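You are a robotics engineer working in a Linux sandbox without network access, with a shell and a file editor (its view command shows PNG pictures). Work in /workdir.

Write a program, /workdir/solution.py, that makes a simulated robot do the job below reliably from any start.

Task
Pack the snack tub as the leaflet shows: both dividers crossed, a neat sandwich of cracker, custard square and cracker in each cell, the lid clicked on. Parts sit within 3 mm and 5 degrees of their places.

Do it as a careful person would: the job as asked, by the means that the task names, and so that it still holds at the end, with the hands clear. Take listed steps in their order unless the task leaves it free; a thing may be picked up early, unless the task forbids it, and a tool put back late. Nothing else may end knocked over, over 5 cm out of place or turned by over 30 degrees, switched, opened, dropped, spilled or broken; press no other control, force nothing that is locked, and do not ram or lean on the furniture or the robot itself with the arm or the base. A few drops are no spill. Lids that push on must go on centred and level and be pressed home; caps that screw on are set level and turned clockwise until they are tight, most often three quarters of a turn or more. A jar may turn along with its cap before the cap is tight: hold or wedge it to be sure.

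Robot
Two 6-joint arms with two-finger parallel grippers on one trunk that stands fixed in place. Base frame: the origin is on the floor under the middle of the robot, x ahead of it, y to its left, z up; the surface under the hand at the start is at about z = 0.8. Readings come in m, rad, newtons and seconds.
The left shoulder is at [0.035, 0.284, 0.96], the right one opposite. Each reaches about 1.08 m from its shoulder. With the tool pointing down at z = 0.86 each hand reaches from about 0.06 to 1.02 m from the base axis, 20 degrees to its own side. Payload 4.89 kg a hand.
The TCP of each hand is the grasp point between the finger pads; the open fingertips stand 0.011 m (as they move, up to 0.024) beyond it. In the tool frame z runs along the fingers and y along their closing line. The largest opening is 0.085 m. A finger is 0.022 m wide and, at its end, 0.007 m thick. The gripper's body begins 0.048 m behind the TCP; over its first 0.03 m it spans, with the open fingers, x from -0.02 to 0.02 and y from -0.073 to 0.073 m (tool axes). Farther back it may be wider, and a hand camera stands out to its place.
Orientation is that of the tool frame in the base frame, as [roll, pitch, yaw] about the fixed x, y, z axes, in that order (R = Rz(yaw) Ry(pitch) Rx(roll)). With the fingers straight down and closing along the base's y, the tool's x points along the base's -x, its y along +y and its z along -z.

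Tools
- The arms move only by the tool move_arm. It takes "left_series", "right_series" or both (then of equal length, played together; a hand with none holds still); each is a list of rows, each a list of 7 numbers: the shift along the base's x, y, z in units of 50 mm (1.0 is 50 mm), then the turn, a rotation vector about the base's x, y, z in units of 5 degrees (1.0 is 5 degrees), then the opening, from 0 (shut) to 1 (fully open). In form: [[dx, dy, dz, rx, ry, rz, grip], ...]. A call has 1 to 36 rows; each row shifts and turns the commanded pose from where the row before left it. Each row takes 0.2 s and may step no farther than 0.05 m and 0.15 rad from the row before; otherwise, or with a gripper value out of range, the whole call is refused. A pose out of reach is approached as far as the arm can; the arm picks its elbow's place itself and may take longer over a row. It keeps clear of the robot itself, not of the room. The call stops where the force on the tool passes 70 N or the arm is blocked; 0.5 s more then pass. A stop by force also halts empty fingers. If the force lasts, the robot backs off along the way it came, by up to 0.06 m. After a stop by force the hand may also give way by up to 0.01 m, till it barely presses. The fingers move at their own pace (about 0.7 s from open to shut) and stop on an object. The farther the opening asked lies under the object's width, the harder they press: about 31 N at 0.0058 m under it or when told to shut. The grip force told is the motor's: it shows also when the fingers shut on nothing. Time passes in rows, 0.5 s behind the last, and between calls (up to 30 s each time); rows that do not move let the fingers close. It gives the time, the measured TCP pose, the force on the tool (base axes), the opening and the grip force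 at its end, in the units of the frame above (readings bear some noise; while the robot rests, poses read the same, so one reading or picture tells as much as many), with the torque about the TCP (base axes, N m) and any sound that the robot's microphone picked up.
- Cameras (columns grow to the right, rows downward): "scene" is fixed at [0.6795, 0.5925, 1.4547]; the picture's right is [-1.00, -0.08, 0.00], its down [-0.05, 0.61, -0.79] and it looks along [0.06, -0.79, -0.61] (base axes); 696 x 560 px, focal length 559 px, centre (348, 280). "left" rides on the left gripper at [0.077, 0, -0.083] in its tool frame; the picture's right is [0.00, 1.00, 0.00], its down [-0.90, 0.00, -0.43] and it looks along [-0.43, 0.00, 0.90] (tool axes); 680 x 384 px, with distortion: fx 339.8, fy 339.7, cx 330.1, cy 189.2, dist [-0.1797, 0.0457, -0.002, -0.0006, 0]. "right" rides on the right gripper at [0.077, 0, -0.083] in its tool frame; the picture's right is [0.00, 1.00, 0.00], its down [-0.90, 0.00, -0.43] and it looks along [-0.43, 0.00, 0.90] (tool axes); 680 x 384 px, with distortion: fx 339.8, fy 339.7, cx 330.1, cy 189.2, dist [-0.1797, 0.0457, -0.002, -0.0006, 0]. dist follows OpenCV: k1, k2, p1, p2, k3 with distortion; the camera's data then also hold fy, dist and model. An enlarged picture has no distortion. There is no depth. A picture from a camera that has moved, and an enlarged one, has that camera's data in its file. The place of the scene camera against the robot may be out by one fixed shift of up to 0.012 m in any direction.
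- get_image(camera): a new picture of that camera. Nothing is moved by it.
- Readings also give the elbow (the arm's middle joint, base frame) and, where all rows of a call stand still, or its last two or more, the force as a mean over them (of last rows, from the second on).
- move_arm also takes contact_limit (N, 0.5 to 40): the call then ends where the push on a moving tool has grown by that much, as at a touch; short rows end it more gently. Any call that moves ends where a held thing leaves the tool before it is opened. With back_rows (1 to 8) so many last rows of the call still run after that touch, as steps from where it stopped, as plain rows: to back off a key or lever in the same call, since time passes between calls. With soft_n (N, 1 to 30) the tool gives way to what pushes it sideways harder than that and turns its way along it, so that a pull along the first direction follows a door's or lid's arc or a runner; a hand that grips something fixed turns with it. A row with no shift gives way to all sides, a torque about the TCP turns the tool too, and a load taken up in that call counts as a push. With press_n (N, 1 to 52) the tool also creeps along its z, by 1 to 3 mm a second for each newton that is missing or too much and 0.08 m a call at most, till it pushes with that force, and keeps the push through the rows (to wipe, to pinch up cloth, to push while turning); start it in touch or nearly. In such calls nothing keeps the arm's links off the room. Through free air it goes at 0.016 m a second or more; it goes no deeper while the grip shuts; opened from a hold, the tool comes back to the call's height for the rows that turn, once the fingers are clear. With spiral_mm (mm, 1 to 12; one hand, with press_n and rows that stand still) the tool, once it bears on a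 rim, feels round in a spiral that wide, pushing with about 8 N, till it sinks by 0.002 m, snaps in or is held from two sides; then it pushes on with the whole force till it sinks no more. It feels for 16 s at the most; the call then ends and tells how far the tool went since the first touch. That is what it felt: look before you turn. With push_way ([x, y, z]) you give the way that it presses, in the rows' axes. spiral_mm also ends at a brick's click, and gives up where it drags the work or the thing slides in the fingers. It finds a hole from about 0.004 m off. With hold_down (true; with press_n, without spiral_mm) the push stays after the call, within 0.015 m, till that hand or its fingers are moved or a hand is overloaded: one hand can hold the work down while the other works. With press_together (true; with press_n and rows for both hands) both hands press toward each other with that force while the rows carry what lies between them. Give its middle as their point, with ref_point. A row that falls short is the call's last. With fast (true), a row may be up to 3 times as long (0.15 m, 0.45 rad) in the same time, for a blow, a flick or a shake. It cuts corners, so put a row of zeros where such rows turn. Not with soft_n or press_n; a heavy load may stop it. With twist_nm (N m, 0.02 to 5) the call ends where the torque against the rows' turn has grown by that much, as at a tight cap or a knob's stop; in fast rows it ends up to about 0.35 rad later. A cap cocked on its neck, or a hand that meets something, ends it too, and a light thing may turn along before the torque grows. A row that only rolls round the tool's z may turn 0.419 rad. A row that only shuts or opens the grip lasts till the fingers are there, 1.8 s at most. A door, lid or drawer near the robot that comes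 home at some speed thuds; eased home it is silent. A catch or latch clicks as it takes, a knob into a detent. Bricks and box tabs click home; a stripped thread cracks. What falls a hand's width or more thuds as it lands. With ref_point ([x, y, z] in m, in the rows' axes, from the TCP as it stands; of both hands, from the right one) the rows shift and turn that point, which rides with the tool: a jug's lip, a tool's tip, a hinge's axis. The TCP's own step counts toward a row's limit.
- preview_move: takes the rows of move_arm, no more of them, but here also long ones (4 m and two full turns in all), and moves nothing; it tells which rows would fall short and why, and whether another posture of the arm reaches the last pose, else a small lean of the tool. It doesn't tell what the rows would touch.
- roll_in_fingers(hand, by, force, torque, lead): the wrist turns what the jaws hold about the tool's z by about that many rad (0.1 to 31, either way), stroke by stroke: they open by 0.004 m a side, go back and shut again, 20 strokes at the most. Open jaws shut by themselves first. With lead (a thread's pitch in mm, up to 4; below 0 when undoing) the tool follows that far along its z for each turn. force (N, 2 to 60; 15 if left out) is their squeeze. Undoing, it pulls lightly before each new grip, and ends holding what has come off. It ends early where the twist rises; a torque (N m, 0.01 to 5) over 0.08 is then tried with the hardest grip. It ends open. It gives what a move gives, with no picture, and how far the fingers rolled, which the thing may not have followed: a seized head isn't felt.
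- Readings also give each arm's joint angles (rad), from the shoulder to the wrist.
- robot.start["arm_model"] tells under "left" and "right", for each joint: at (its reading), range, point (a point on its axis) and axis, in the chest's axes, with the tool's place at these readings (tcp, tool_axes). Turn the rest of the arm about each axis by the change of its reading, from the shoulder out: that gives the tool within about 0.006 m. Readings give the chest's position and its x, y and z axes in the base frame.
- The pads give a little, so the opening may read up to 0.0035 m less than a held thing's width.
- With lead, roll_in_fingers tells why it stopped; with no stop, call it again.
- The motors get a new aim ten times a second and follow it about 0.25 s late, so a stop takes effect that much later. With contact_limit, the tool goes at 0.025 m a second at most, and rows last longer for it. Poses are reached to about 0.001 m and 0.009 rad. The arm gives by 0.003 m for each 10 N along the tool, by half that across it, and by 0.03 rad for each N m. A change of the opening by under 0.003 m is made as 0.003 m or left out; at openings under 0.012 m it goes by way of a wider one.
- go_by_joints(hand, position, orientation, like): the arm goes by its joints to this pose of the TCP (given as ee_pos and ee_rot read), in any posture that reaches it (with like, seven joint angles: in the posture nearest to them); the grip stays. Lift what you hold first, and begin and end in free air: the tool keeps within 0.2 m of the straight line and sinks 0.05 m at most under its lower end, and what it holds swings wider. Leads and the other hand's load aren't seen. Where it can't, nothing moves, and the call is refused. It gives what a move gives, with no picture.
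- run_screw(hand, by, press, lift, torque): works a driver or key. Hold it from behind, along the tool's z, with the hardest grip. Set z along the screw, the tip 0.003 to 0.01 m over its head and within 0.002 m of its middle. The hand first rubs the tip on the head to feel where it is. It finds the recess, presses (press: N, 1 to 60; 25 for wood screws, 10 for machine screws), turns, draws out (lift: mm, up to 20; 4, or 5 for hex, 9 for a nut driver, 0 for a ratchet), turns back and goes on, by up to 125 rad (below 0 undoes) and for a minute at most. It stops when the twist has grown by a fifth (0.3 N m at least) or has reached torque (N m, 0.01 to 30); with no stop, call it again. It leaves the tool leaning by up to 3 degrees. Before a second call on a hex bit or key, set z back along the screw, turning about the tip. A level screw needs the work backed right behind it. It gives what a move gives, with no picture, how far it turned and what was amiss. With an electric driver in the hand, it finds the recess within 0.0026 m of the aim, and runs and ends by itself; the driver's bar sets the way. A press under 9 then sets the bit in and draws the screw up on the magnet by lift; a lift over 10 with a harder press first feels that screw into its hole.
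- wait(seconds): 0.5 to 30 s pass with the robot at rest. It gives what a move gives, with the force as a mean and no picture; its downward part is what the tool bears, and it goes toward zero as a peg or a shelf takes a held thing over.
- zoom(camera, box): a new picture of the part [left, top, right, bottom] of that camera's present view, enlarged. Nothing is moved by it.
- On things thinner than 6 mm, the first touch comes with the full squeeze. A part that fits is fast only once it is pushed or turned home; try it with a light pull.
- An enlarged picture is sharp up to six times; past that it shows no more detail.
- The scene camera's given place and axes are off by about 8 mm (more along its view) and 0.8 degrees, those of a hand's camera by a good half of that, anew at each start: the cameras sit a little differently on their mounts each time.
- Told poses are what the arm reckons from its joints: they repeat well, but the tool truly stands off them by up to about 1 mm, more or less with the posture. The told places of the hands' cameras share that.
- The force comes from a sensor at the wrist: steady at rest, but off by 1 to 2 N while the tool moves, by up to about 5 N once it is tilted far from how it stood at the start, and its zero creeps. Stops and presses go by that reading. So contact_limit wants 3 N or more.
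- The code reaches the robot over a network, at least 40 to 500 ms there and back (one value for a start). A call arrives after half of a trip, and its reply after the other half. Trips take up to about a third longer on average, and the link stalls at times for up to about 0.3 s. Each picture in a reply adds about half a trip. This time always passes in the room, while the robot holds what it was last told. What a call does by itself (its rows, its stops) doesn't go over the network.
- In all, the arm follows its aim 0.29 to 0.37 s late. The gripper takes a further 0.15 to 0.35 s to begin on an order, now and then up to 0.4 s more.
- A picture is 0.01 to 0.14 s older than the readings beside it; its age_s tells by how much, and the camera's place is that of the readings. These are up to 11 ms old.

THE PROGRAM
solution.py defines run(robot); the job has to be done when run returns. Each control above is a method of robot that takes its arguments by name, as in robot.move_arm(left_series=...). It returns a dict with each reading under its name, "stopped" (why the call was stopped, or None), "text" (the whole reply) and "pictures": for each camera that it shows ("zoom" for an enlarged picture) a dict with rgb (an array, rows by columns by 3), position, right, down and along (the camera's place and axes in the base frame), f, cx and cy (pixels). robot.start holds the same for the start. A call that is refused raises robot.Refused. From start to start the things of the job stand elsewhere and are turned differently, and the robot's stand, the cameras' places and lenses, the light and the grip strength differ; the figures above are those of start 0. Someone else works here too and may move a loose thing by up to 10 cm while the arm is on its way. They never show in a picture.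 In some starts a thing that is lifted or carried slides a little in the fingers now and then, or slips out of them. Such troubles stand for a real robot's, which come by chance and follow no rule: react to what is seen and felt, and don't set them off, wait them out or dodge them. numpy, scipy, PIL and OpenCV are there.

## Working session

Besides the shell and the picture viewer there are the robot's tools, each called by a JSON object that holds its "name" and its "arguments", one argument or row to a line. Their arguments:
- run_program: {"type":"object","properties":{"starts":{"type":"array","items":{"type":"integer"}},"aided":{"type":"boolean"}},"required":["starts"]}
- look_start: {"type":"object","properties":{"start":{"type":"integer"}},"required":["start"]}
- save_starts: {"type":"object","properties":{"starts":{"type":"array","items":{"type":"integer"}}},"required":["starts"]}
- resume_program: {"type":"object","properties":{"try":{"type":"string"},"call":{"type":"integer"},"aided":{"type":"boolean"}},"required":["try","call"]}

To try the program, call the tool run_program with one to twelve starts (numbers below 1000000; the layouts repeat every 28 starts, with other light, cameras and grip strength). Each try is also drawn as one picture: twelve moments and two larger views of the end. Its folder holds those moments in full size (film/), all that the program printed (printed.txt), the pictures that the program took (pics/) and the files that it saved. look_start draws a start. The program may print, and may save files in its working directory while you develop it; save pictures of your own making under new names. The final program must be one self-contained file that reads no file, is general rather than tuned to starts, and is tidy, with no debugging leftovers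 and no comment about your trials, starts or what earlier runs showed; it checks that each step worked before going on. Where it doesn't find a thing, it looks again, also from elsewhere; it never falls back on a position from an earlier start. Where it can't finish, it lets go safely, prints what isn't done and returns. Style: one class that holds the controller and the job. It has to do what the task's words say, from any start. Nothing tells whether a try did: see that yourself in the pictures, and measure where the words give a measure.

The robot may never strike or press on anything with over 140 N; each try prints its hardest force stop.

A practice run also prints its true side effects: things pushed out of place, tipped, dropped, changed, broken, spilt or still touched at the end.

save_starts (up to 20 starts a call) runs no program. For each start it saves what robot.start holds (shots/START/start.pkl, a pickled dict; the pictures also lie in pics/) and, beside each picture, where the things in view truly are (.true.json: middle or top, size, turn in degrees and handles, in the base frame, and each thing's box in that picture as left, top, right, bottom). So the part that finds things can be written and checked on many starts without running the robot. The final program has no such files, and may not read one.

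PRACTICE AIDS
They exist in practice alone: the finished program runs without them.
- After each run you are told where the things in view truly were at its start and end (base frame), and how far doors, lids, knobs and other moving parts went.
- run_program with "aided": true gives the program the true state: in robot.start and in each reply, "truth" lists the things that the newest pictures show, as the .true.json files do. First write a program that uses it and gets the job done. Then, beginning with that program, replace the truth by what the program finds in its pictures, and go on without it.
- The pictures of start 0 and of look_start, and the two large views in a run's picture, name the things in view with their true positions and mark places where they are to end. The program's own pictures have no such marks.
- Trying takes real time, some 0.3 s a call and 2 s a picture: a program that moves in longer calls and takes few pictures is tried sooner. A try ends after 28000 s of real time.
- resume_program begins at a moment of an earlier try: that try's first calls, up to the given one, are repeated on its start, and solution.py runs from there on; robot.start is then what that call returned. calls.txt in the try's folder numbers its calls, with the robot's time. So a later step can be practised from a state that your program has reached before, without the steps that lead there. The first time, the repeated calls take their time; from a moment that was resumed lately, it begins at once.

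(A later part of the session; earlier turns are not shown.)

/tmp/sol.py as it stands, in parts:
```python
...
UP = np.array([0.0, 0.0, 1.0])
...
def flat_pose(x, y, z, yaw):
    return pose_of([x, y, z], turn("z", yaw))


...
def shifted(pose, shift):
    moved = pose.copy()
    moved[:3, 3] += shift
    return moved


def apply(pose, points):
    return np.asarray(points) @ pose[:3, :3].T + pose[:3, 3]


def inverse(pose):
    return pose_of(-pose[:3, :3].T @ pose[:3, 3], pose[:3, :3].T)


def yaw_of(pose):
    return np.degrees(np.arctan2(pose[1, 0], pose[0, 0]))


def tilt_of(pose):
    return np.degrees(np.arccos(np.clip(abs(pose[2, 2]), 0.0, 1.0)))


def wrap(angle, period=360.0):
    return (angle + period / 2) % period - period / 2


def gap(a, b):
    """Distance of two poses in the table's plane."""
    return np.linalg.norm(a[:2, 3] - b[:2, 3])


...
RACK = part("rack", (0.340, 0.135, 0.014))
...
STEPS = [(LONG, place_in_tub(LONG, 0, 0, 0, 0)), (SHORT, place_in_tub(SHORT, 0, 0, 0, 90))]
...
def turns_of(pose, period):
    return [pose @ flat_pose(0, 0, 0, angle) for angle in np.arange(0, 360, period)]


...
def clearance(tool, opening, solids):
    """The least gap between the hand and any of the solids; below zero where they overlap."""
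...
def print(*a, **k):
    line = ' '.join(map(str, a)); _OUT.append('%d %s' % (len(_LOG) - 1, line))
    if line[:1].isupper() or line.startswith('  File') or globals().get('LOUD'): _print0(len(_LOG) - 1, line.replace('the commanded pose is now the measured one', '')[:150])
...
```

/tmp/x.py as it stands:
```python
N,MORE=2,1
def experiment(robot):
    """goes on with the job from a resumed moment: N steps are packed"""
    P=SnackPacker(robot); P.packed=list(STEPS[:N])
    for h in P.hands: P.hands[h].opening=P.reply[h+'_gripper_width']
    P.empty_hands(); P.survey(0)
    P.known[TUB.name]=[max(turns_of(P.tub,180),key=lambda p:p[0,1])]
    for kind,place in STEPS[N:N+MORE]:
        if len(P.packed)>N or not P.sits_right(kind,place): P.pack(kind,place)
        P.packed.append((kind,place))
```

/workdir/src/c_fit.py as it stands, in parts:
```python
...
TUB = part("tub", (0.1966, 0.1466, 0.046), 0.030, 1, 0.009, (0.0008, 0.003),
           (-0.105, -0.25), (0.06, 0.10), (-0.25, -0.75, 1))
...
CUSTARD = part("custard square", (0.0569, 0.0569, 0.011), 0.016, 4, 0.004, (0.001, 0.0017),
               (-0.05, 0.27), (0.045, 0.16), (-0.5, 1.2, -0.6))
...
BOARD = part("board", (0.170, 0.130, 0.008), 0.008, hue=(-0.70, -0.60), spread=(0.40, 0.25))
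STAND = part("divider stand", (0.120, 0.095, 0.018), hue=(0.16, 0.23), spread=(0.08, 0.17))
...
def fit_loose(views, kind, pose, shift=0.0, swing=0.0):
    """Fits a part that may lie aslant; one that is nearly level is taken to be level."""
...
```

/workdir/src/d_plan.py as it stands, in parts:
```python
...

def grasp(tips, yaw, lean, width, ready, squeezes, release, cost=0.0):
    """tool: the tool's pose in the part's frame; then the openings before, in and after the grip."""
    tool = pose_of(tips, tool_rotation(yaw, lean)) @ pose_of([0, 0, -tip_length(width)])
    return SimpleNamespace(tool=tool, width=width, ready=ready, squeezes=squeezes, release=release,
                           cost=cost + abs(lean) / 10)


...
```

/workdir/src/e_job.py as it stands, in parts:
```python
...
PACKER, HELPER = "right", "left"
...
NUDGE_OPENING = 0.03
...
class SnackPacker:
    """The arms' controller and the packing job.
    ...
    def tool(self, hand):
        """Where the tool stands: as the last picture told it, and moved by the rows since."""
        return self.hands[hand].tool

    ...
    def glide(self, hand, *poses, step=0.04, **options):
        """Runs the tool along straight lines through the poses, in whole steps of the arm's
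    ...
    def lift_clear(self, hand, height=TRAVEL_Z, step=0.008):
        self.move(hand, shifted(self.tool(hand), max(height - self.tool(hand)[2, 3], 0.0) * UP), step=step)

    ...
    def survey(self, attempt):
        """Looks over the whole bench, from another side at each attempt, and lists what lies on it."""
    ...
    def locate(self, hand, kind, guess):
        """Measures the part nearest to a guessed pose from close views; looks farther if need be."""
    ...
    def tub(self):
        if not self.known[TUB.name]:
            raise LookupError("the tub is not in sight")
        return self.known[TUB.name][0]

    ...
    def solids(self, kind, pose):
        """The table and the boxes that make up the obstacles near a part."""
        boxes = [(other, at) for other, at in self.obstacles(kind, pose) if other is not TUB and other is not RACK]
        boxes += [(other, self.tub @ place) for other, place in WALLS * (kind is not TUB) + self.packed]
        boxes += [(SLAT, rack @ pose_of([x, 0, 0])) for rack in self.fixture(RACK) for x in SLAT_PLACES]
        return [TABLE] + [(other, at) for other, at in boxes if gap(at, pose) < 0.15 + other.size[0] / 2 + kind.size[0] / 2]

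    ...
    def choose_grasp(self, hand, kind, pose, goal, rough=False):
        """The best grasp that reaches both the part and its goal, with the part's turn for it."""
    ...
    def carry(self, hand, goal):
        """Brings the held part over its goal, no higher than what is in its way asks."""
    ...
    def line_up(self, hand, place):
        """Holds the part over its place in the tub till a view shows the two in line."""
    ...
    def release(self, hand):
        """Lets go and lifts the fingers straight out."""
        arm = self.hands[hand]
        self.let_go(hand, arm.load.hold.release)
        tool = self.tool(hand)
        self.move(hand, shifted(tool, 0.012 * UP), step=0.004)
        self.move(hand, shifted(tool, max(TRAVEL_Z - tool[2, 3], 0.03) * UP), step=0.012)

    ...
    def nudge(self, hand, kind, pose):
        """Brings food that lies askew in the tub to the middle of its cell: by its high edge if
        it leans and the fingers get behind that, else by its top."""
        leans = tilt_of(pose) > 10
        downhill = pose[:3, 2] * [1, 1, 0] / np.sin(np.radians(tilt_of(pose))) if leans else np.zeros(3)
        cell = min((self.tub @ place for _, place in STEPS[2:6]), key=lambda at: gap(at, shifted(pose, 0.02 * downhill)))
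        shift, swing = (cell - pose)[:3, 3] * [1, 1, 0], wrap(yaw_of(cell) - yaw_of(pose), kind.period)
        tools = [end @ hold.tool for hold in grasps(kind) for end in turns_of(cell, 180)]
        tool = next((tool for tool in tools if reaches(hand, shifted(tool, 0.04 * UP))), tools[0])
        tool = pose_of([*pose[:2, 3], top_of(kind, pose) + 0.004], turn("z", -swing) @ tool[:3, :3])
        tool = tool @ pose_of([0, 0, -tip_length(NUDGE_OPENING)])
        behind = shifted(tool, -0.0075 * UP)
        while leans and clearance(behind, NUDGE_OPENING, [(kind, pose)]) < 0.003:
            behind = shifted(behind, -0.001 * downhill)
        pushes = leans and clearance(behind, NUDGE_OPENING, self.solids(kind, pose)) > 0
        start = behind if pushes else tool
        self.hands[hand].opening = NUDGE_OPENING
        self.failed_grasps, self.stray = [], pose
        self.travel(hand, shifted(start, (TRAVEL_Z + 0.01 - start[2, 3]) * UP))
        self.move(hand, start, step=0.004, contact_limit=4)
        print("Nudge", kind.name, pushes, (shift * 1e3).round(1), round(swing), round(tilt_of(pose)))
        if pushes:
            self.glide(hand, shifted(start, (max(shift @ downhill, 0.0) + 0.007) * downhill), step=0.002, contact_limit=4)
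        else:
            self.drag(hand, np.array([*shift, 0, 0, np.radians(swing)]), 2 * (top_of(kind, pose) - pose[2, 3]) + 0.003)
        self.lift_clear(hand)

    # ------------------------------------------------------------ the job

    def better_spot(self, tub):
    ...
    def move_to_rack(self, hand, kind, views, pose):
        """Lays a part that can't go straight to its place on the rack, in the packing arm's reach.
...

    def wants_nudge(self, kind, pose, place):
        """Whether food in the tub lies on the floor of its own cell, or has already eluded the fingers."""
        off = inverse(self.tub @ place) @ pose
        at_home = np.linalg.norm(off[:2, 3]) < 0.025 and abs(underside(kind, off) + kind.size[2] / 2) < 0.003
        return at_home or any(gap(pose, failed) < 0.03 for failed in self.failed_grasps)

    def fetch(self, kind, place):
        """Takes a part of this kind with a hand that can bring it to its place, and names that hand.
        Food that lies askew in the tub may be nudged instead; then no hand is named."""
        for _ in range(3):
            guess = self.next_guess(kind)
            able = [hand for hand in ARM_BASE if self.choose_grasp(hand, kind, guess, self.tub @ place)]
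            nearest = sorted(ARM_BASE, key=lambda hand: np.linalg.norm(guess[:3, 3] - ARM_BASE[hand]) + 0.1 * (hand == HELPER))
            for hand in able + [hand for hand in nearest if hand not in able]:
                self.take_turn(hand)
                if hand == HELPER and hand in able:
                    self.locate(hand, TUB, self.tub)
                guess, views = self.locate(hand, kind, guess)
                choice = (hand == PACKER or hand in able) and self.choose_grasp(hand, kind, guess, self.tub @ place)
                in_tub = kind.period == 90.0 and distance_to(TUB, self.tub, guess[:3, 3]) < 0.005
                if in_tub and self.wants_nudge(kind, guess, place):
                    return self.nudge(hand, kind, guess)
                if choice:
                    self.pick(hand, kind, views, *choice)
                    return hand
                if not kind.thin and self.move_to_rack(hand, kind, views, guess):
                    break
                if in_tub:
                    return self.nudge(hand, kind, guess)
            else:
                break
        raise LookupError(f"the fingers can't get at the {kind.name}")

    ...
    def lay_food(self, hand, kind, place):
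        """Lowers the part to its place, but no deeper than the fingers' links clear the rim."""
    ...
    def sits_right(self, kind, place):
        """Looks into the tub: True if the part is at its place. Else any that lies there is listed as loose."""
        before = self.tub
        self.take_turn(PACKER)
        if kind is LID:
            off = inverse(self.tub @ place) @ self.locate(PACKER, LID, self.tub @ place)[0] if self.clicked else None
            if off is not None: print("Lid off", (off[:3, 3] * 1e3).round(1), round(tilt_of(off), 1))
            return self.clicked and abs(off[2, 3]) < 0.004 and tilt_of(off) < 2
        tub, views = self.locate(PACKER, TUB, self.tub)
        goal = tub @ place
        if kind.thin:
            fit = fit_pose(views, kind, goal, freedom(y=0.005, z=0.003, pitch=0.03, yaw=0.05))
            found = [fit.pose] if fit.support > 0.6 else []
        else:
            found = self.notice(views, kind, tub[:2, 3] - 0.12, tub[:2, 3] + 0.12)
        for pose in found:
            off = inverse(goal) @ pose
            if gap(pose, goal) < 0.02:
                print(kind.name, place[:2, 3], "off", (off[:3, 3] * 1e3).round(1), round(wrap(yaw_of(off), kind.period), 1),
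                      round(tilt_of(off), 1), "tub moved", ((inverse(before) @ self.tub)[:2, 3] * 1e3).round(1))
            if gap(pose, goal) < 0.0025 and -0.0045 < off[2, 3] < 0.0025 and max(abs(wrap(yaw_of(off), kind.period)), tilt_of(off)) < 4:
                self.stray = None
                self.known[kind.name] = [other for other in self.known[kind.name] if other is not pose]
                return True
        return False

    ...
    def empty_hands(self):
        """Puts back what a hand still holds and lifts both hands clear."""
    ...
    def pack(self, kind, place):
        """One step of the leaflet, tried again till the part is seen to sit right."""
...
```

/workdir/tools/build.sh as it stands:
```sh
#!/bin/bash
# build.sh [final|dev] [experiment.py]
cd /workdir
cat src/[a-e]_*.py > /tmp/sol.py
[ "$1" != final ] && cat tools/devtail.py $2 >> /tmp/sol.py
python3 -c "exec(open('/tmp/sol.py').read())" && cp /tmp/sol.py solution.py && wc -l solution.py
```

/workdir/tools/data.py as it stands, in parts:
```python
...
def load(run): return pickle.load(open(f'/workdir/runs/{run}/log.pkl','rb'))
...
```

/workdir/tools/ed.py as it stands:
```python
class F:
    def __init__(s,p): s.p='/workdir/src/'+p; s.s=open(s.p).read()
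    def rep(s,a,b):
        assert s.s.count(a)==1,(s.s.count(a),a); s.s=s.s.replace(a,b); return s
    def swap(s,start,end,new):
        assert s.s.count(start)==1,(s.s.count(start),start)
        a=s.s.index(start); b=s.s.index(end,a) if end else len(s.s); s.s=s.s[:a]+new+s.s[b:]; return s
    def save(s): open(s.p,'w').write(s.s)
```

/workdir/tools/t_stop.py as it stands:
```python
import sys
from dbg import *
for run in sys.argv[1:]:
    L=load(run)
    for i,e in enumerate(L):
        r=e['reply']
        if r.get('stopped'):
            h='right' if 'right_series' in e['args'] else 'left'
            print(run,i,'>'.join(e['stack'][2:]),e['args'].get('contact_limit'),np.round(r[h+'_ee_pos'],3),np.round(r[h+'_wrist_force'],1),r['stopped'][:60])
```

```bash
cd /workdir/; cat runs/032_start1/out.txt | cut -c1-120 | head -60
```

```text
58 cracker [-0.0485  0.036 ] off [-11.8  10.   16.2] -0.6 25.8 tub moved [ 0.  -0.1]
64 Nudge cracker True [10.6 -9.8 -0. ] -1 28
70 cracker [-0.0485  0.036 ] off [-11.6  10.1  14.5] -0.5 26.1 tub moved [ 0.1 -0.1]
70 Looking again: the cracker doesn't sit right.
96 cracker [-0.0485  0.036 ] off [-11.6  10.2  14.3] -0.3 25.7 tub moved [ 0.1 -0. ]
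102 Nudge cracker True [ 10.6 -10.2  -0. ] 0 28
108 cracker [-0.0485  0.036 ] off [-11.8  10.3  15.2] -0.6 25.6 tub moved [-0.3  0.1]
108 Looking again: the cracker doesn't sit right.
134 cracker [-0.0485  0.036 ] off [-11.7  10.5  14.9] -0.6 25.4 tub moved [-0. -0.]
140 Nudge cracker True [ 10.7 -10.2  -0. ] 0 28
146 cracker [-0.0485  0.036 ] off [-11.7  10.3  15. ] -0.6 25.8 tub moved [-0.1  0.1]
146 Looking again: the cracker doesn't sit right.
172 cracker [-0.0485  0.036 ] off [-11.7  10.2  15.4] -0.4 25.7 tub moved [ 0.2 -0. ]
178 Nudge cracker True [ 10.6 -10.3  -0. ] 0 28
184 cracker [-0.0485  0.036 ] off [-11.5  10.3  14.2] -0.3 25.9 tub moved [-0.2  0. ]
184 Looking again: the cracker doesn't sit right.
210 cracker [-0.0485  0.036 ] off [-11.7  10.1  15.1] -0.3 25.8 tub moved [-0.2  0.2]
216 Nudge cracker True [ 10.8 -10.   -0. ] 0 28
222 cracker [-0.0485  0.036 ] off [-11.8  10.3  15.3] -0.6 25.4 tub moved [0.1 0.1]
222 Looking again: the cracker doesn't sit right.
248 cracker [-0.0485  0.036 ] off [-11.7  10.3  15.3] -0.6 25.9 tub moved [-0.2 -0. ]
254 Nudge cracker True [10.6 -9.9 -0. ] -1 28
260 cracker [-0.0485  0.036 ] off [-11.7  10.1  15.1] -0.3 25.7 tub moved [0.2 0.1]
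260 Looking again: the cracker doesn't sit right.
286 cracker [-0.0485  0.036 ] off [-11.8  10.1  16.2] -0.6 25.8 tub moved [ 0.3 -0.1]
292 Nudge cracker True [ 10.5 -10.2  -0. ] -1 28
298 cracker [-0.0485  0.036 ] off [-11.8  10.2  15.6] -0.6 25.8 tub moved [-0.  0.]
298 Looking again: the cracker doesn't sit right.
324 cracker [-0.0485  0.036 ] off [-11.7  10.5  14.6] -0.7 25.4 tub moved [-0.2 -0.1]
330 Nudge cracker True [ 9.1 -9.9 -0. ] -1 32
336 cracker [-0.0485  0.036 ] off [-11.7  10.1  14.8] -0.4 25.8 tub moved [0.1 0.1]
336 Looking again: the cracker doesn't sit right.
362 cracker [-0.0485  0.036 ] off [-11.7  10.2  14.9] -0.4 25.6 tub moved [-0.1 -0.1]
368 Nudge cracker True [ 10.6 -10.1  -0. ] -1 28
374 cracker [-0.0485  0.036 ] off [-11.7  10.5  14.8] -0.6 25.5 tub moved [ 0.2 -0.1]
374 Looking again: the cracker doesn't sit right.
400 cracker [-0.0485  0.036 ] off [-11.7  10.4  14.8] -0.6 25.6 tub moved [-0.2 -0.1]
406 Nudge cracker True [ 10.9 -10.1  -0. ] -1 28
412 cracker [-0.0485  0.036 ] off [-11.6  10.   15.1] -0.4 26.0 tub moved [0.1 0.2]
412 Looking again: the cracker doesn't sit right.
438 cracker [-0.0485  0.036 ] off [-11.6  10.3  14.6] -0.4 25.8 tub moved [0.  0.1]
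448   fallen? cracker (array([0.8281, 0.0392, 0.822 ]), 31, np.float64(0.98))
450 Nudge cracker True [  9.3 -10.   -0. ] 0 31
456 cracker [-0.0485  0.036 ] off [-11.7  10.2  15.5] -0.6 25.9 tub moved [0. 0.]
456 Looking again: the cracker doesn't sit right.
482 cracker [-0.0485  0.036 ] off [-11.7  10.4  14.8] -0.6 25.5 tub moved [-0.1  0.1]
488 Nudge cracker True [ 10.9 -10.   -0. ] 0 28
494 cracker [-0.0485  0.036 ] off [-11.7  10.5  14.4] -0.6 25.3 tub moved [ 0.2 -0.2]
494 Looking again: the cracker doesn't sit right.
```

```bash
cd /workdir/tools; python3 dbg.py 032_start1 list 61 67 | cut -c1-160; python3 - <<'E'
from dbg import *
L=load('032_start1')
print([t for t in L[62]['reply']['truth'] if t['name']=='plain cracker' and t['centre'][0]>0.8])
print(L[64]['reply']['right_ee_rot'])
E
python3 dbg.py 032_start1 show 60 62
```

```text
61 look_round/travel/move 25 [0.8261 0.0178 0.9084] F [-0.5, 0.1, -0.5] w 85.3 0.0N 
62 IMG look_round/_look
      fit_loose cracker sup 0.86 str 0.81 seen 1.00 g0.1 [0.8268 0.0391 0.8218] -0.44 err [-2.2  0.1 -0.2] y1 t28/30
      locate cracker sup 0.86 str 0.81 seen 1.00 g0.1 [0.8268 0.0391 0.8218] -0.44 err [-2.2  0.1 -0.2] y1 t28/30
63 nudge/travel/move 10 [0.8267 0.0398 0.8953] F [0.4, -0.8, 1.1] w 29.5 0.0N 
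64 fetch/nudge/move 10 [0.8269 0.0396 0.8599] F [0.2, 0.7, 0.3] w 29.5 0.1N 
65 pack/fetch/nudge 11 [0.8444 0.0387 0.8599] F [-0.4, 0.2, 0.3] w 29.5 0.1N 
66 nudge/lift_clear/move 5 [0.8402 0.0359 0.8856] F [-0.4, -0.3, 0.5] w 29.5 0.1N 
[{'name': 'plain cracker', 'centre': [0.829, 0.039, 0.822], 'size': [0.061, 0.061, 0.006], 'yaw': -91.0, 'tilt': 30, 'foot_top_z': [0.804, 0.84]}]
[-3.138, 0.005, 3.133]
```

View /workdir/view/a.png

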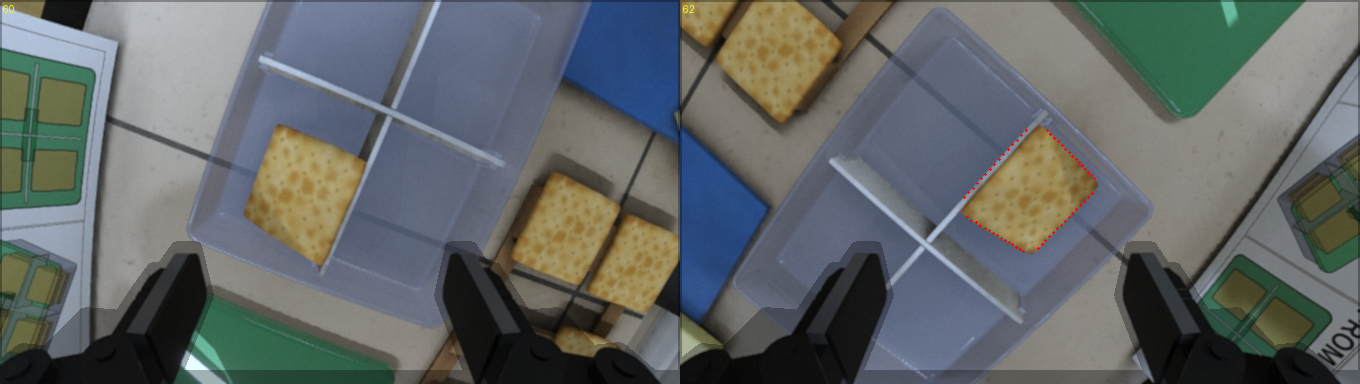

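```bash
cd /workdir/tools; cat > /tmp/e2.py <<'E'
from ed import F
f=F('e_job.py')
f.rep('''        behind = shifted(tool, -0.0075 * UP)
        while leans and clearance(behind, NUDGE_OPENING, [(kind, pose)]) < 0.003:
            behind = shifted(behind, -0.001 * downhill)
''','''        path = [shifted(tool, -0.0075 * UP - back * downhill) for back in np.arange(0.08, 0, -0.001)]
        behind = next((at for at in path if clearance(at, NUDGE_OPENING, [(kind, pose)]) < 0.004), tool)
''').save()
E
PYTHONPATH=. python3 /tmp/e2.py;  ./build.sh dev /tmp/x.py
```

```text
1717 solution.py
```

{"name": "resume_program", "arguments": {
  "try": "028_start1",
  "call": 359,
  "aided": true
}}

```text
start 1: the program ran to its end; ended at 969 s after 143 calls; force stops 0; side effects: none; picture: runs/033_start1/film.png
truly, at the start (base frame, m): snack tub middle [0.826, -0.005, 0.823], turned -91.0 degrees; long divider middle [0.862, -0.26, 0.823], turned -76.0 degrees; short divider middle [0.808, -0.273, 0.823], turned -76.0 degrees; plain cracker middle [0.601, 0.276, 0.817], turned -91.0 degrees; plain cracker middle [0.671, 0.273, 0.817], turned -91.0 degrees; custard square middle [0.665, -0.358, 0.805], turned -91.0 degrees; plain cracker middle [0.597, 0.186, 0.817], turned -93.0 degrees; plain cracker middle [0.667, 0.183, 0.817], turned -95.0 degrees; custard square middle [0.704, -0.236, 0.813], turned -90.0 degrees; plain cracker middle [0.594, 0.096, 0.817], turned -93.0 degrees; plain cracker middle [0.664, 0.093, 0.817], turned -95.0 degrees; custard square middle [0.573, -0.104, 0.813], turned -38.0 degrees; plain cracker middle [0.59, 0.006, 0.817], turned -90.0 degrees; plain cracker middle [0.66, 0.003, 0.817], turned -92.0 degrees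; custard square middle [0.625, -0.218, 0.813], turned -79.0 degrees; snack tub lid middle [0.801, 0.238, 0.814], turned -94.0 degrees
truly, at the end (base frame, m): snack tub middle [0.802, -0.02, 0.823], turned -91.0 degrees; long divider middle [0.802, -0.019, 0.819], turned -91.0 degrees; short divider middle [0.802, -0.019, 0.819], turned -1.0 degrees; plain cracker middle [0.601, 0.276, 0.817], turned -91.0 degrees; plain cracker middle [0.671, 0.273, 0.817], turned -91.0 degrees; custard square middle [0.665, -0.358, 0.805], turned -91.0 degrees; plain cracker middle [0.597, 0.186, 0.817], turned -93.0 degrees; plain cracker middle [0.667, 0.183, 0.817], turned -95.0 degrees; custard square middle [0.704, -0.236, 0.813], turned -90.0 degrees; plain cracker middle [0.594, 0.096, 0.817], turned -93.0 degrees; plain cracker middle [0.838, 0.028, 0.807], turned -91.0 degrees; custard square middle [0.573, -0.104, 0.813], turned -38.0 degrees; plain cracker middle [0.59, 0.006, 0.817], turned -90.0 degrees; plain cracker middle [0.66, 0.003, 0.817], turned -92.0 degrees; custard square middle [0.625, -0.218, 0.813], turned -79.0 degrees; snack tub lid middle [0.801, 0.238, 0.814], turned -94.0 degrees
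64 Nudge cracker True [10.9 -9.8 -0. ] 0 28
70 Looking again: the cracker doesn't sit right.
102 Nudge cracker False [ 1.6 -9.9 -0. ] 0 0
```

```bash
cd /workdir/; cat runs/033_start1/out.txt | cut -c1-120 | head -20
```

```text
58 cracker [-0.0485  0.036 ] off [-11.9   9.9  15.5] -0.5 25.8 tub moved [-0.   0.3]
64 Nudge cracker True [10.9 -9.8 -0. ] 0 28
70 cracker [-0.0485  0.036 ] off [-2.2  9.8 -1.3] 0.0 0.0 tub moved [-0. -0.]
70 Looking again: the cracker doesn't sit right.
96 cracker [-0.0485  0.036 ] off [-2.5  9.6  0.1] -0.1 0.0 tub moved [ 0.1 -0. ]
102 Nudge cracker False [ 1.6 -9.9 -0. ] 0 0
143 cracker [-0.0485  0.036 ] off [-0.4  0.8  0.2] 0.0 0.0 tub moved [1.  0.2]
```

```bash
cd /workdir/tools; cat > /tmp/x.py <<'E'
def experiment(robot):
    N=6
    P=SnackPacker(robot); P.packed=list(STEPS[:N])
    for h in P.hands: P.hands[h].opening=P.reply[h+'_gripper_width']
    P.empty_hands(); P.survey(0)
    P.known[TUB.name]=[max(turns_of(P.tub,180),key=lambda p:p[0,1])]
    def report():
        T=P.reply['truth']; tub=[t for t in T if t['name']=='snack tub'][0]; tp=flat_pose(*tub['centre'],tub['yaw'])
        print('T',[(t['name'][:2],(apply(inverse(tp),t['centre'])*1e3).round().astype(int).tolist(),round(wrap(t['yaw']-tub['yaw'],90))) for t in T if ('cracker' in t['name'] or 'square' in t['name']) and np.linalg.norm(np.array(t['centre'])[:2]-(P.tub@place)[:2,3])<0.03])
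    for k in (6,7,10,11):
        kind,place=STEPS[k]
        P.lay_food(P.fetch(kind,place),kind,place@flat_pose(0.001,0.004*(-1)**k,0,3))
        P.sits_right(kind,place); report()
        pose,_=P.locate(PACKER,kind,P.tub@place)
        P.nudge(PACKER,kind,pose); print('Sits',P.sits_right(kind,place)); report()
        P.packed.append((kind,place))
E
./build.sh dev /tmp/x.py
```

```text
1723 solution.py
```

{"name": "resume_program", "arguments": {
  "try": "028_start4",
  "call": 750,
  "aided": true
}}

```text
start 4: the program ran to its end; ended at 2520 s after 351 calls; force stops 0; side effects: none; picture: runs/034_start4/film.png
truly, at the start (base frame, m): snack tub middle [0.898, -0.11, 0.823], turned -90.0 degrees; long divider middle [0.896, -0.407, 0.823], turned -75.0 degrees; short divider middle [0.842, -0.421, 0.823], turned -75.0 degrees; plain cracker middle [0.646, 0.176, 0.817], turned -90.0 degrees; plain cracker middle [0.716, 0.174, 0.817], turned -90.0 degrees; custard square middle [0.728, -0.242, 0.813], turned -96.0 degrees; plain cracker middle [0.643, 0.086, 0.817], turned -93.0 degrees; plain cracker middle [0.713, 0.084, 0.817], turned -94.0 degrees; custard square middle [0.741, -0.344, 0.813], turned -138.0 degrees; plain cracker middle [0.641, -0.004, 0.817], turned -92.0 degrees; plain cracker middle [0.71, -0.006, 0.817], turned -94.0 degrees; custard square middle [0.656, -0.173, 0.811], turned 179.0 degrees; plain cracker middle [0.638, -0.094, 0.817], turned -89.0 degrees; plain cracker middle [0.708, -0.096, 0.817], turned -91.0 degrees; custard square middle [0.631, -0.382, 0.812], turned -180.0 degrees; snack tub lid middle [0.901, 0.151, 0.814], turned -99.0 degrees
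truly, at the end (base frame, m): snack tub middle [0.854, -0.131, 0.823], turned -90.0 degrees; long divider middle [0.853, -0.131, 0.819], turned -90.0 degrees; short divider middle [0.854, -0.131, 0.819], turned 180.0 degrees; plain cracker middle [0.646, 0.176, 0.817], turned -90.0 degrees; plain cracker middle [0.716, 0.174, 0.817], turned -90.0 degrees; custard square middle [0.889, -0.087, 0.815], turned -93.0 degrees; plain cracker middle [0.889, -0.179, 0.823], turned -89.0 degrees; plain cracker middle [0.819, -0.082, 0.807], turned -90.0 degrees; custard square middle [0.889, -0.175, 0.815], turned 177.0 degrees; plain cracker middle [0.89, -0.083, 0.823], turned -90.0 degrees; plain cracker middle [0.888, -0.089, 0.807], turned -94.0 degrees; custard square middle [0.656, -0.173, 0.811], turned 179.0 degrees; plain cracker middle [0.819, -0.178, 0.807], turned -90.0 degrees; plain cracker middle [0.888, -0.171, 0.807], turned -95.0 degrees; custard square middle [0.631, -0.382, 0.812], turned -180.0 degrees; snack tub lid middle [0.901, 0.151, 0.814], turned -99.0 degrees
92 T [('cu', [-52, 39, -8], 3), ('pl', [-47, 36, -16], -1)]
98 Nudge custard square False [-2.6 -3.8 -0. ] -3 0
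125 Sits True
125 T [('cu', [-47, 35, -8], -1), ('pl', [-43, 33, -16], -4)]
164 T [('cu', [52, 39, -8], 4), ('pl', [48, 36, -16], 1)]
170 Nudge custard square False [-1.8  3.9 -0. ] -4 0
197 Sits True
197 T [('cu', [47, 37, -8], 0), ('pl', [43, 35, -16], -4)]
234 T [('cu', [-47, 35, -8], -1), ('pl', [-51, 37, 0], 3), ('pl', [-43, 33, -16], -4)]
246 Nudge cracker False [-1.  -2.3 -0. ] -3 0
273 Sits True
273 T [('cu', [-44, 35, -8], -3), ('pl', [-48, 36, 0], 0), ('pl', [-41, 33, -16], -4)]
310 T [('pl', [49, 37, 0], 3), ('cu', [44, 37, -8], -1), ('pl', [40, 35, -16], -4)]
316 Nudge cracker False [-1.1 -0.1 -0. ] -4 6
351 Sits True
351 T [('pl', [48, 35, 0], 1), ('cu', [44, 35, -8], -3), ('pl', [40, 34, -16], -5)]
```

```bash
cd /workdir/tools; cat > /tmp/e2.py <<'E'
from ed import F
f=F('e_job.py')
f.rep('''        it leans and the fingers get behind that, else by its top."""''','''        it leans and the fingers get behind that, else by its top. Gives what was dragged along under it."""''')
f.rep('''        self.lift_clear(hand)

    # ------------------------------------------------------------ the job''','''        self.lift_clear(hand)
        return [(other, place) for other, place in self.packed[2:] if gap(self.tub @ place, cell) < 0.01 and not pushes]

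    # ------------------------------------------------------------ the job''')
f.swap('    def wants_nudge(','    def fetch(','''    def sort_out(self, hand, kind, pose):
        """Nudges food in the tub. If that shifts a stack, the food is taken off and the stack is set right."""
        for under, place in self.nudge(hand, kind, pose)[-1:]:
            pose, views = self.locate(hand, kind, pose)
            if not self.move_to_rack(hand, kind, views, pose):
                raise RuntimeError(f"a {kind.name} is stuck in the tub")
            for _ in range(4):
                tub, views = self.locate(hand, TUB, self.tub)
                pose = fit_loose(views, under, tub @ place, 0.015, 8).pose
                print("Stack", under.name, ((inverse(tub @ place) @ pose)[:3, 3] * 1e3).round(1))
                if is_at(under, pose, tub @ place, 0.6):
                    break
                self.nudge(hand, under, pose)

    def wants_nudge(self, kind, pose, place):
        """Whether food in the tub lies on the floor of its own cell, or has already eluded the fingers."""
        at_home = gap(pose, self.tub @ place) < 0.025 and len(self.packed) < 6
        return at_home or sum(gap(pose, failed) < 0.03 for failed in self.failed_grasps) > 1

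''')
f.rep('''                if in_tub and self.wants_nudge(kind, guess, place):
                    return self.nudge(hand, kind, guess)''','''                if in_tub and self.wants_nudge(kind, guess, place):
                    return self.sort_out(hand, kind, guess)''')
f.rep('''                if in_tub:
                    return self.nudge(hand, kind, guess)''','''                if in_tub:
                    return self.sort_out(hand, kind, guess)''')
f.rep('''            if gap(pose, goal) < 0.0025 and -0.0045 < off[2, 3] < 0.0025 and max(abs(wrap(yaw_of(off), kind.period)), tilt_of(off)) < 4:''','''            if is_at(kind, pose, goal):''')
f.save()
F('d_plan.py').rep('''def grasp(tips,''','''def is_at(kind, pose, goal, share=1.0):
    """Whether a part sits at its goal, within that share of the tolerance."""
    off = inverse(goal) @ pose
    return gap(pose, goal) < 0.0025 * share and abs(wrap(yaw_of(off), kind.period)) < 4 * share \\
        and -0.0045 < off[2, 3] < 0.0025 and tilt_of(off) < 4


def grasp(tips,''').save()
E
PYTHONPATH=. python3 /tmp/e2.py; cat > /tmp/x.py <<'E'
def experiment(robot):
    N=6
    P=SnackPacker(robot); P.packed=list(STEPS[:N])
    for h in P.hands: P.hands[h].opening=P.reply[h+'_gripper_width']
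    P.empty_hands(); P.survey(0)
    P.known[TUB.name]=[max(turns_of(P.tub,180),key=lambda p:p[0,1])]
    def report():
        T=P.reply['truth']; tub=[t for t in T if t['name']=='snack tub'][0]; tp=flat_pose(*tub['centre'],tub['yaw'])
        print('T',[(t['name'][:2],(apply(inverse(tp),t['centre'])*1e3).round().astype(int).tolist(),round(wrap(t['yaw']-tub['yaw'],90))) for t in T if ('cracker' in t['name'] or 'square' in t['name']) and np.linalg.norm(np.array(t['centre'])[:2]-(P.tub@place)[:2,3])<0.03])
    for k,off in ((6,0.011),(7,-0.007),(10,-0.009),(11,0.006)):
        kind,place=STEPS[k]
        hand=P.fetch(kind,place); P.carry(hand,P.tub@place); P.line_up(hand,place@flat_pose(0.001,off,0,2))
        P.glide(hand,shifted(P.tool(hand),-0.02*UP),step=0.002,contact_limit=3); P.release(hand)
        P.sits_right(kind,place); report()
        P.pack(kind,place); report()
        P.packed.append((kind,place))
E
./build.sh dev /tmp/x.py
```

```text
1744 solution.py
```

{"name": "resume_program", "arguments": {
  "try": "028_start4",
  "call": 750,
  "aided": true
}}

```text
start 4: the program ran to its end; ended at 2025 s after 128 calls; force stops 0; side effects: none; picture: runs/035_start4/film.png
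truly, at the start (base frame, m): snack tub middle [0.898, -0.11, 0.823], turned -90.0 degrees; long divider middle [0.896, -0.407, 0.823], turned -75.0 degrees; short divider middle [0.842, -0.421, 0.823], turned -75.0 degrees; plain cracker middle [0.646, 0.176, 0.817], turned -90.0 degrees; plain cracker middle [0.716, 0.174, 0.817], turned -90.0 degrees; custard square middle [0.728, -0.242, 0.813], turned -96.0 degrees; plain cracker middle [0.643, 0.086, 0.817], turned -93.0 degrees; plain cracker middle [0.713, 0.084, 0.817], turned -94.0 degrees; custard square middle [0.741, -0.344, 0.813], turned -138.0 degrees; plain cracker middle [0.641, -0.004, 0.817], turned -92.0 degrees; plain cracker middle [0.71, -0.006, 0.817], turned -94.0 degrees; custard square middle [0.656, -0.173, 0.811], turned 179.0 degrees; plain cracker middle [0.638, -0.094, 0.817], turned -89.0 degrees; plain cracker middle [0.708, -0.096, 0.817], turned -91.0 degrees; custard square middle [0.631, -0.382, 0.812], turned -180.0 degrees; snack tub lid middle [0.901, 0.151, 0.814], turned -99.0 degrees
truly, at the end (base frame, m): snack tub middle [0.854, -0.13, 0.823], turned -91.0 degrees; long divider middle [0.854, -0.13, 0.819], turned -91.0 degrees; short divider middle [0.854, -0.13, 0.819], turned 179.0 degrees; plain cracker middle [0.646, 0.176, 0.817], turned -90.0 degrees; plain cracker middle [0.716, 0.174, 0.817], turned -90.0 degrees; custard square middle [0.89, -0.082, 0.815], turned -91.0 degrees; plain cracker middle [0.643, 0.086, 0.817], turned -93.0 degrees; plain cracker middle [0.819, -0.081, 0.807], turned -90.0 degrees; custard square middle [0.741, -0.344, 0.813], turned -138.0 degrees; plain cracker middle [0.641, -0.004, 0.817], turned -92.0 degrees; plain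 cracker middle [0.888, -0.093, 0.807], turned -93.0 degrees; custard square middle [0.656, -0.173, 0.811], turned 179.0 degrees; plain cracker middle [0.818, -0.177, 0.807], turned -90.0 degrees; plain cracker middle [0.889, -0.179, 0.807], turned -90.0 degrees; custard square middle [0.631, -0.382, 0.812], turned -180.0 degrees; snack tub lid middle [0.901, 0.151, 0.814], turned -99.0 degrees
81 T [('cu', [-58, 37, -8], 1), ('pl', [-47, 36, -16], -1)]
87 Nudge custard square False [-0.7 -9.7 -0. ] -2 0
  File "solution.py", line 1521, in fetch
  File "solution.py", line 1485, in sort_out
RuntimeError: a custard square is stuck in the tub
```

```bash
cd /workdir/tools; python3 dbg.py 035_start4 fits 120 129 | cut -c1-160 | tail -8; cat > t_x.py <<'E'
from dbg import *
import time
exec(open('/workdir/src/e_job.py').read())
L=load('035_start4'); e=[e for e in L if 'state' in e][-1]; st=e['state']
P=SnackPacker(SimpleNamespace(start=L[0]['reply'])); P.known=st['known']; P.packed=list(STEPS[:6])
P.fixtures={n:({'rack':RACK,'board':BOARD,'divider stand':STAND}[n],p) for n,p in st['fixtures']}
print({k:len(v) for k,v in P.known.items()},list(P.fixtures))
pose=e['notes'][-1]['pose']; print(pose[:3,3])
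t=time.time(); c=P.choose_grasp('right',CUSTARD,pose,P.tub@STEPS[6][1],True); print(c is not None,time.time()-t)
E
python3 t_x.py
```

```text
126 IMG look_round/_look
128 IMG look_round/_look
      fit_loose custard square sup 0.98 str 0.80 seen 0.88 g-0.2 [ 0.89   -0.0815  0.8151] -0.51 err [-0.   0.5  0.1] y0 t1/0
      fit_loose custard square sup 0.99 str 0.81 seen 0.88 g-0.2 [ 0.89   -0.0814  0.8151] -0.58 err [-0.   0.6  0.1] y0 t0/0
      locate custard square sup 0.98 str 0.80 seen 0.88 g-0.2 [ 0.89   -0.0814  0.8151] -0.58 err [-0.   0.6  0.1] y0 t0/0
{'tub': 1, 'lid': 1, 'cracker': 4, 'custard square': 4, 'long divider': 0, 'short divider': 0} ['board']
[ 0.89   -0.0814  0.8151]
False 0.43085217475891113
```

```bash
cd /workdir/tools; python3 - <<'E'
from dbg import *
L=load('028_start4'); st=[e for e in L[:750] if 'state' in e][-1]['state']
r=dict(st['fixtures'])['rack']
s=open('/tmp/x.py').read()
s=s.replace("    P.empty_hands(); P.survey(0)\n","    P.empty_hands(); P.survey(0); P.fixtures['rack']=RACK,np.array(%r)\n"%r.round(5).tolist())
open('/tmp/x.py','w').write(s)
E
./build.sh dev /tmp/x.py
```

```text
1744 solution.py
```

{"name": "resume_program", "arguments": {
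  "try": "028_start4",
  "call": 750,
  "aided": true
}}

```text
start 4: the program ran to its end; ended at 4540 s after 1114 calls; force stops 0; side effects: none; picture: runs/036_start4/film.png
truly, at the start (base frame, m): snack tub middle [0.898, -0.11, 0.823], turned -90.0 degrees; long divider middle [0.896, -0.407, 0.823], turned -75.0 degrees; short divider middle [0.842, -0.421, 0.823], turned -75.0 degrees; plain cracker middle [0.646, 0.176, 0.817], turned -90.0 degrees; plain cracker middle [0.716, 0.174, 0.817], turned -90.0 degrees; custard square middle [0.728, -0.242, 0.813], turned -96.0 degrees; plain cracker middle [0.643, 0.086, 0.817], turned -93.0 degrees; plain cracker middle [0.713, 0.084, 0.817], turned -94.0 degrees; custard square middle [0.741, -0.344, 0.813], turned -138.0 degrees; plain cracker middle [0.641, -0.004, 0.817], turned -92.0 degrees; plain cracker middle [0.71, -0.006, 0.817], turned -94.0 degrees; custard square middle [0.656, -0.173, 0.811], turned 179.0 degrees; plain cracker middle [0.638, -0.094, 0.817], turned -89.0 degrees; plain cracker middle [0.708, -0.096, 0.817], turned -91.0 degrees; custard square middle [0.631, -0.382, 0.812], turned -180.0 degrees; snack tub lid middle [0.901, 0.151, 0.814], turned -99.0 degrees
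truly, at the end (base frame, m): snack tub middle [0.855, -0.13, 0.823], turned -90.0 degrees; long divider middle [0.856, -0.13, 0.819], turned -90.0 degrees; short divider middle [0.856, -0.13, 0.819], turned 180.0 degrees; plain cracker middle [0.646, 0.176, 0.817], turned -90.0 degrees; plain cracker middle [0.716, 0.174, 0.817], turned -90.0 degrees; custard square middle [0.638, -0.095, 0.819], turned -92.0 degrees; plain cracker middle [0.891, -0.179, 0.823], turned -90.0 degrees; plain cracker middle [0.82, -0.081, 0.807], turned -90.0 degrees; custard square middle [0.892, -0.082, 0.815], turned -180.0 degrees; plain cracker middle [0.891, -0.082, 0.823], turned -90.0 degrees; plain cracker middle [0.892, -0.087, 0.807], turned -90.0 degrees; custard square middle [0.892, -0.178, 0.815], turned 90.0 degrees; plain cracker middle [0.82, -0.178, 0.807], turned -90.0 degrees; plain cracker middle [0.891, -0.176, 0.807], turned -89.0 degrees; custard square middle [0.631, -0.382, 0.812], turned -180.0 degrees; snack tub lid middle [0.901, 0.151, 0.814], turned -99.0 degrees
81 T [('cu', [-58, 36, -8], 2), ('pl', [-47, 36, -16], 0)]
88 Looking again: the arm was stopped: stopped in row 3 (right hand): the force on the tool changed by as much as was asked; the commanded pose now lies 
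121 Looking again: the arm was stopped: stopped in row 3 (right hand): the force on the tool changed by as much as was asked; the commanded pose now lies 
153 Nudge custard square False [ 0.  -9.9 -0. ] -2 0
214 Stack cracker [ -0.1 -11.7  -0.9]
216 Nudge cracker False [ 0.1 11.7  0. ] 2 0
257 Stack cracker [-0.  -1.4 -1.4]
261 Looking again: the custard square doesn't sit right.
326 T [('cu', [-47, 36, -8], 0), ('pl', [-46, 36, -16], -1)]
353 T [('cu', [52, 38, -8], 2), ('pl', [48, 36, -16], 0)]
360 Looking again: the arm was stopped: stopped in row 4 (right hand): the force on the tool changed by as much as was asked; the commanded pose now lies 
393 Looking again: the arm was stopped: stopped in row 3 (right hand): the force on the tool changed by as much as was asked; the commanded pose now lies 
425 Nudge custard square False [-1.4  3.7 -0. ] -2 0
474 Stack cracker [-1.4  4.3 -1.1]
476 Nudge cracker False [ 1.4 -4.4  0. ] 2 0
503 Stack cracker [ 0.1 -0.5 -1.7]
507 Looking again: the custard square doesn't sit right.
571 T [('cu', [48, 36, -8], 0), ('pl', [49, 36, -16], 0)]
599 T [('cu', [-48, 37, -8], 0), ('pl', [-39, 38, 0], 2), ('pl', [-46, 37, -16], -1)]
612 Looking again: the arm was stopped: stopped in row 7 (right hand): the force on the tool changed by as much as was asked; the commanded pose now lies 
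654 Looking again: the fingers met something on their way to the cracker.
692 Nudge cracker False [-0.5  8.7 -0. ] -2 0
750 Stack custard square [-0.6  7.2  0.2]
752 Nudge custard square False [ 0.5 -7.2 -0. ] 2 0
787 Stack custard square [ 0.5 -0.1  0.4]
791 Looking again: the cracker doesn't sit right.
852 T [('cu', [-48, 38, -8], 0), ('pl', [-48, 37, 0], 0), ('pl', [-43, 38, -16], -1)]
878 T [('pl', [43, 37, 0], 2), ('cu', [48, 36, -8], -1), ('pl', [49, 36, -16], 0)]
888 Looking again: the fingers met something on their way to the cracker.
924 Looking again: the fingers met something on their way to the cracker.
956 Nudge cracker False [-0.6 -5.5 -0. ] -2 0
1018 Stack custard square [-1.1 -4.9 -0.7]
1020 Nudge custard square False [ 1.1  4.9 -0. ] 1 0
1047 Stack custard square [ 0.2  0.9 -0.6]
1051 Looking again: the cracker doesn't sit right.
1114 T [('pl', [49, 36, 0], 0), ('cu', [48, 37, -8], 0), ('pl', [46, 36, -16], 1)]
```

```bash
cd /workdir/tools; python3 t_stop.py 036_start4 | cut -c1-120; python3 dbg.py 036_start4 list 84 89 | cut -c1-150; python3 dbg.py 036_start4 show 87 359 611 887
```

```text
036_start4 74  3 [ 0.891 -0.07   0.859] [-0.4  0.3  1.8] stopped in row 9 (right hand): the force on the tool changed
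036_start4 88 pick>move 4 [ 0.891 -0.069  0.862] [-0.3 -0.6  2.1] stopped in row 3 (right hand): the force on the tool c
036_start4 121 pick>move 4 [ 0.89  -0.069  0.862] [-1.   0.2  1.6] stopped in row 3 (right hand): the force on the tool 
036_start4 360 pick>move 4 [ 0.892 -0.182  0.857] [-0.5  0.3  1.6] stopped in row 4 (right hand): the force on the tool 
036_start4 393 pick>move 4 [ 0.892 -0.181  0.862] [-1.5  0.3  2.2] stopped in row 3 (right hand): the force on the tool 
036_start4 612 pick>move 4 [ 0.892 -0.09   0.849] [-0.2  0.8  1.3] stopped in row 7 (right hand): the force on the tool 
036_start4 654 move_to_rack>pick 5 [ 0.901 -0.091  0.848] [-0.1  0.7  3.1] stopped in row 4 (right hand): the force on t
036_start4 888 move_to_rack>pick 5 [ 0.891 -0.172  0.845] [-0.4 -0.2  0.8] stopped in row 4 (right hand): the force on t
036_start4 924 move_to_rack>pick 5 [ 0.913 -0.173  0.844] [-0.6 -0.5  0.3] stopped in row 4 (right hand): the force on t
84 look_round/travel/move 17 [ 0.8863 -0.068   0.9019] F [-0.7, 0.2, 0.3] w 84.6 0.0N 
85 IMG look_round/_look
      fit_loose custard square sup 1.00 str 0.81 seen 0.88 g-0.1 [ 0.8906 -0.0695  0.8148] 1.65 err [ 0.6  0.5 -0.2] y-0 t1/0
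      fit_loose custard square sup 1.00 str 0.81 seen 0.88 g-0.1 [ 0.8906 -0.0695  0.8148] 1.62 err [ 0.6  0.5 -0.2] y-0 t0/0
      locate custard square sup 1.00 str 0.81 seen 0.88 g-0.1 [ 0.8906 -0.0695  0.8148] 1.62 err [ 0.6  0.5 -0.2] y-0 t0/0
86 pick/travel/move 7 [ 0.8902 -0.0691  0.8657] F [-0.1, 0.3, 0.7] w 65.9 0.0N 
87 IMG pick/_look
      pick custard square sup 1.00 str 0.88 seen 0.75 g-0.1 [ 0.8909 -0.0697  0.8148] 1.71 err [ 0.9  0.3 -0.2] y-0 t0/0
      fit_loose custard square sup 1.00 str 0.83 seen 0.83 g-0.1 [ 0.8905 -0.0697  0.815 ] 1.70 err [0.5 0.3 0. ] y-0 t1/0
      fit_loose custard square sup 1.00 str 0.83 seen 0.83 g-0.1 [ 0.8905 -0.0697  0.8152] 1.65 err [0.5 0.3 0.2] y-0 t0/0
88 fetch/pick/move 6 [ 0.8906 -0.0691  0.8621] F [-0.3, -0.6, 2.1] w 65.9 0.0N stopped in row 3 (right hand): the force on the tool changed by as mucTraceback (most recent call last):
  File "/workdir/tools/dbg.py", line 45, in <module>
    else: show(L,n)
          ~~~~^^^^^
  File "/workdir/tools/dbg.py", line 30, in show
    v=getview(L,i); fits=[(KINDS[n['kind']],n['pose']) for e in L[i:i+2] for n in e['notes'] if i in n['views']]
  File "/workdir/tools/dbg.py", line 8, in getview
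    e=L[i]; st=e['state']; h=e['args']['camera']
               ~^^^^^^^^^
KeyError: 'state'
```

View /workdir/view/a.png

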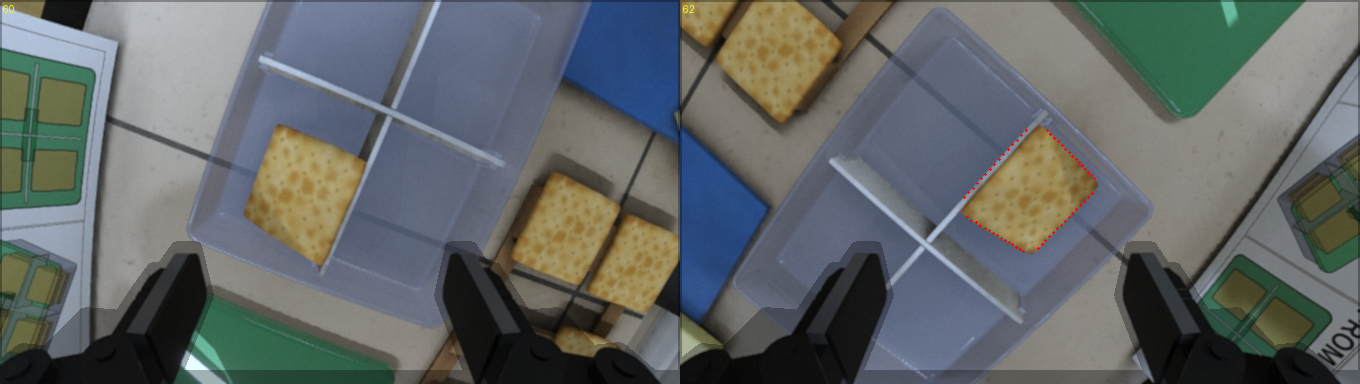

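```bash
cd /workdir/tools; cat > t_x.py <<'E'
from dbg import *
exec(open('/workdir/src/e_job.py').read())
L=load('036_start4'); e=L[87]; st=e['state']
P=SnackPacker(SimpleNamespace(start=L[0]['reply'])); P.known=st['known']; P.packed=list(STEPS[:6])
P.fixtures={n:({'rack':RACK,'board':BOARD,'divider stand':STAND}[n],p) for n,p in st['fixtures']}
pose=L[85]['notes'][-1]['pose']; print(apply(inverse(P.tub),pose[:3,3]))
c=P.choose_grasp('right',CUSTARD,pose,P.tub@STEPS[6][1]); print(c and (c[1].ready,))
if c:
    for k,at in P.solids(CUSTARD,pose): print(k.name,k.size,apply(inverse(P.tub),at[:3,3]).round(3),round(clearance(c[0]@c[1].tool,c[1].ready,[(k,at)])*1e3,1))
E
python3 t_x.py
```

```text
[-0.0586  0.0357 -0.0082]
(np.float64(0.0654),)
table [4.  4.  0.1] [-0.125 -0.855 -0.073] 13.4
lid [0.205 0.155 0.012] [-0.279  0.044 -0.014] 51.4
wall [0.1966 0.003  0.046 ] [0.    0.072 0.   ] 13.6
wall [0.1966 0.003  0.046 ] [-0.    -0.072  0.   ] 53.0
wall [0.1466 0.003  0.046 ] [-0.097  0.    -0.   ] -0.0
wall [0.1466 0.003  0.046 ] [0.097 0.    0.   ] 80.3
floor [0.1966 0.1466 0.0036] [-0.     0.    -0.021] 9.8
long divider [0.1896 0.003  0.03  ] [-0.     0.    -0.004] 19.8
short divider [0.1394 0.003  0.03  ] [-0.     0.    -0.004] 10.6
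cracker [0.0609 0.0609 0.0056] [-0.049  0.036 -0.017] 4.2
cracker [0.0609 0.0609 0.0056] [ 0.049  0.036 -0.017] 30.2
cracker [0.0609 0.0609 0.0056] [-0.049 -0.036 -0.017] 29.6
cracker [0.0609 0.0609 0.0056] [ 0.049 -0.036 -0.017] 35.7
```

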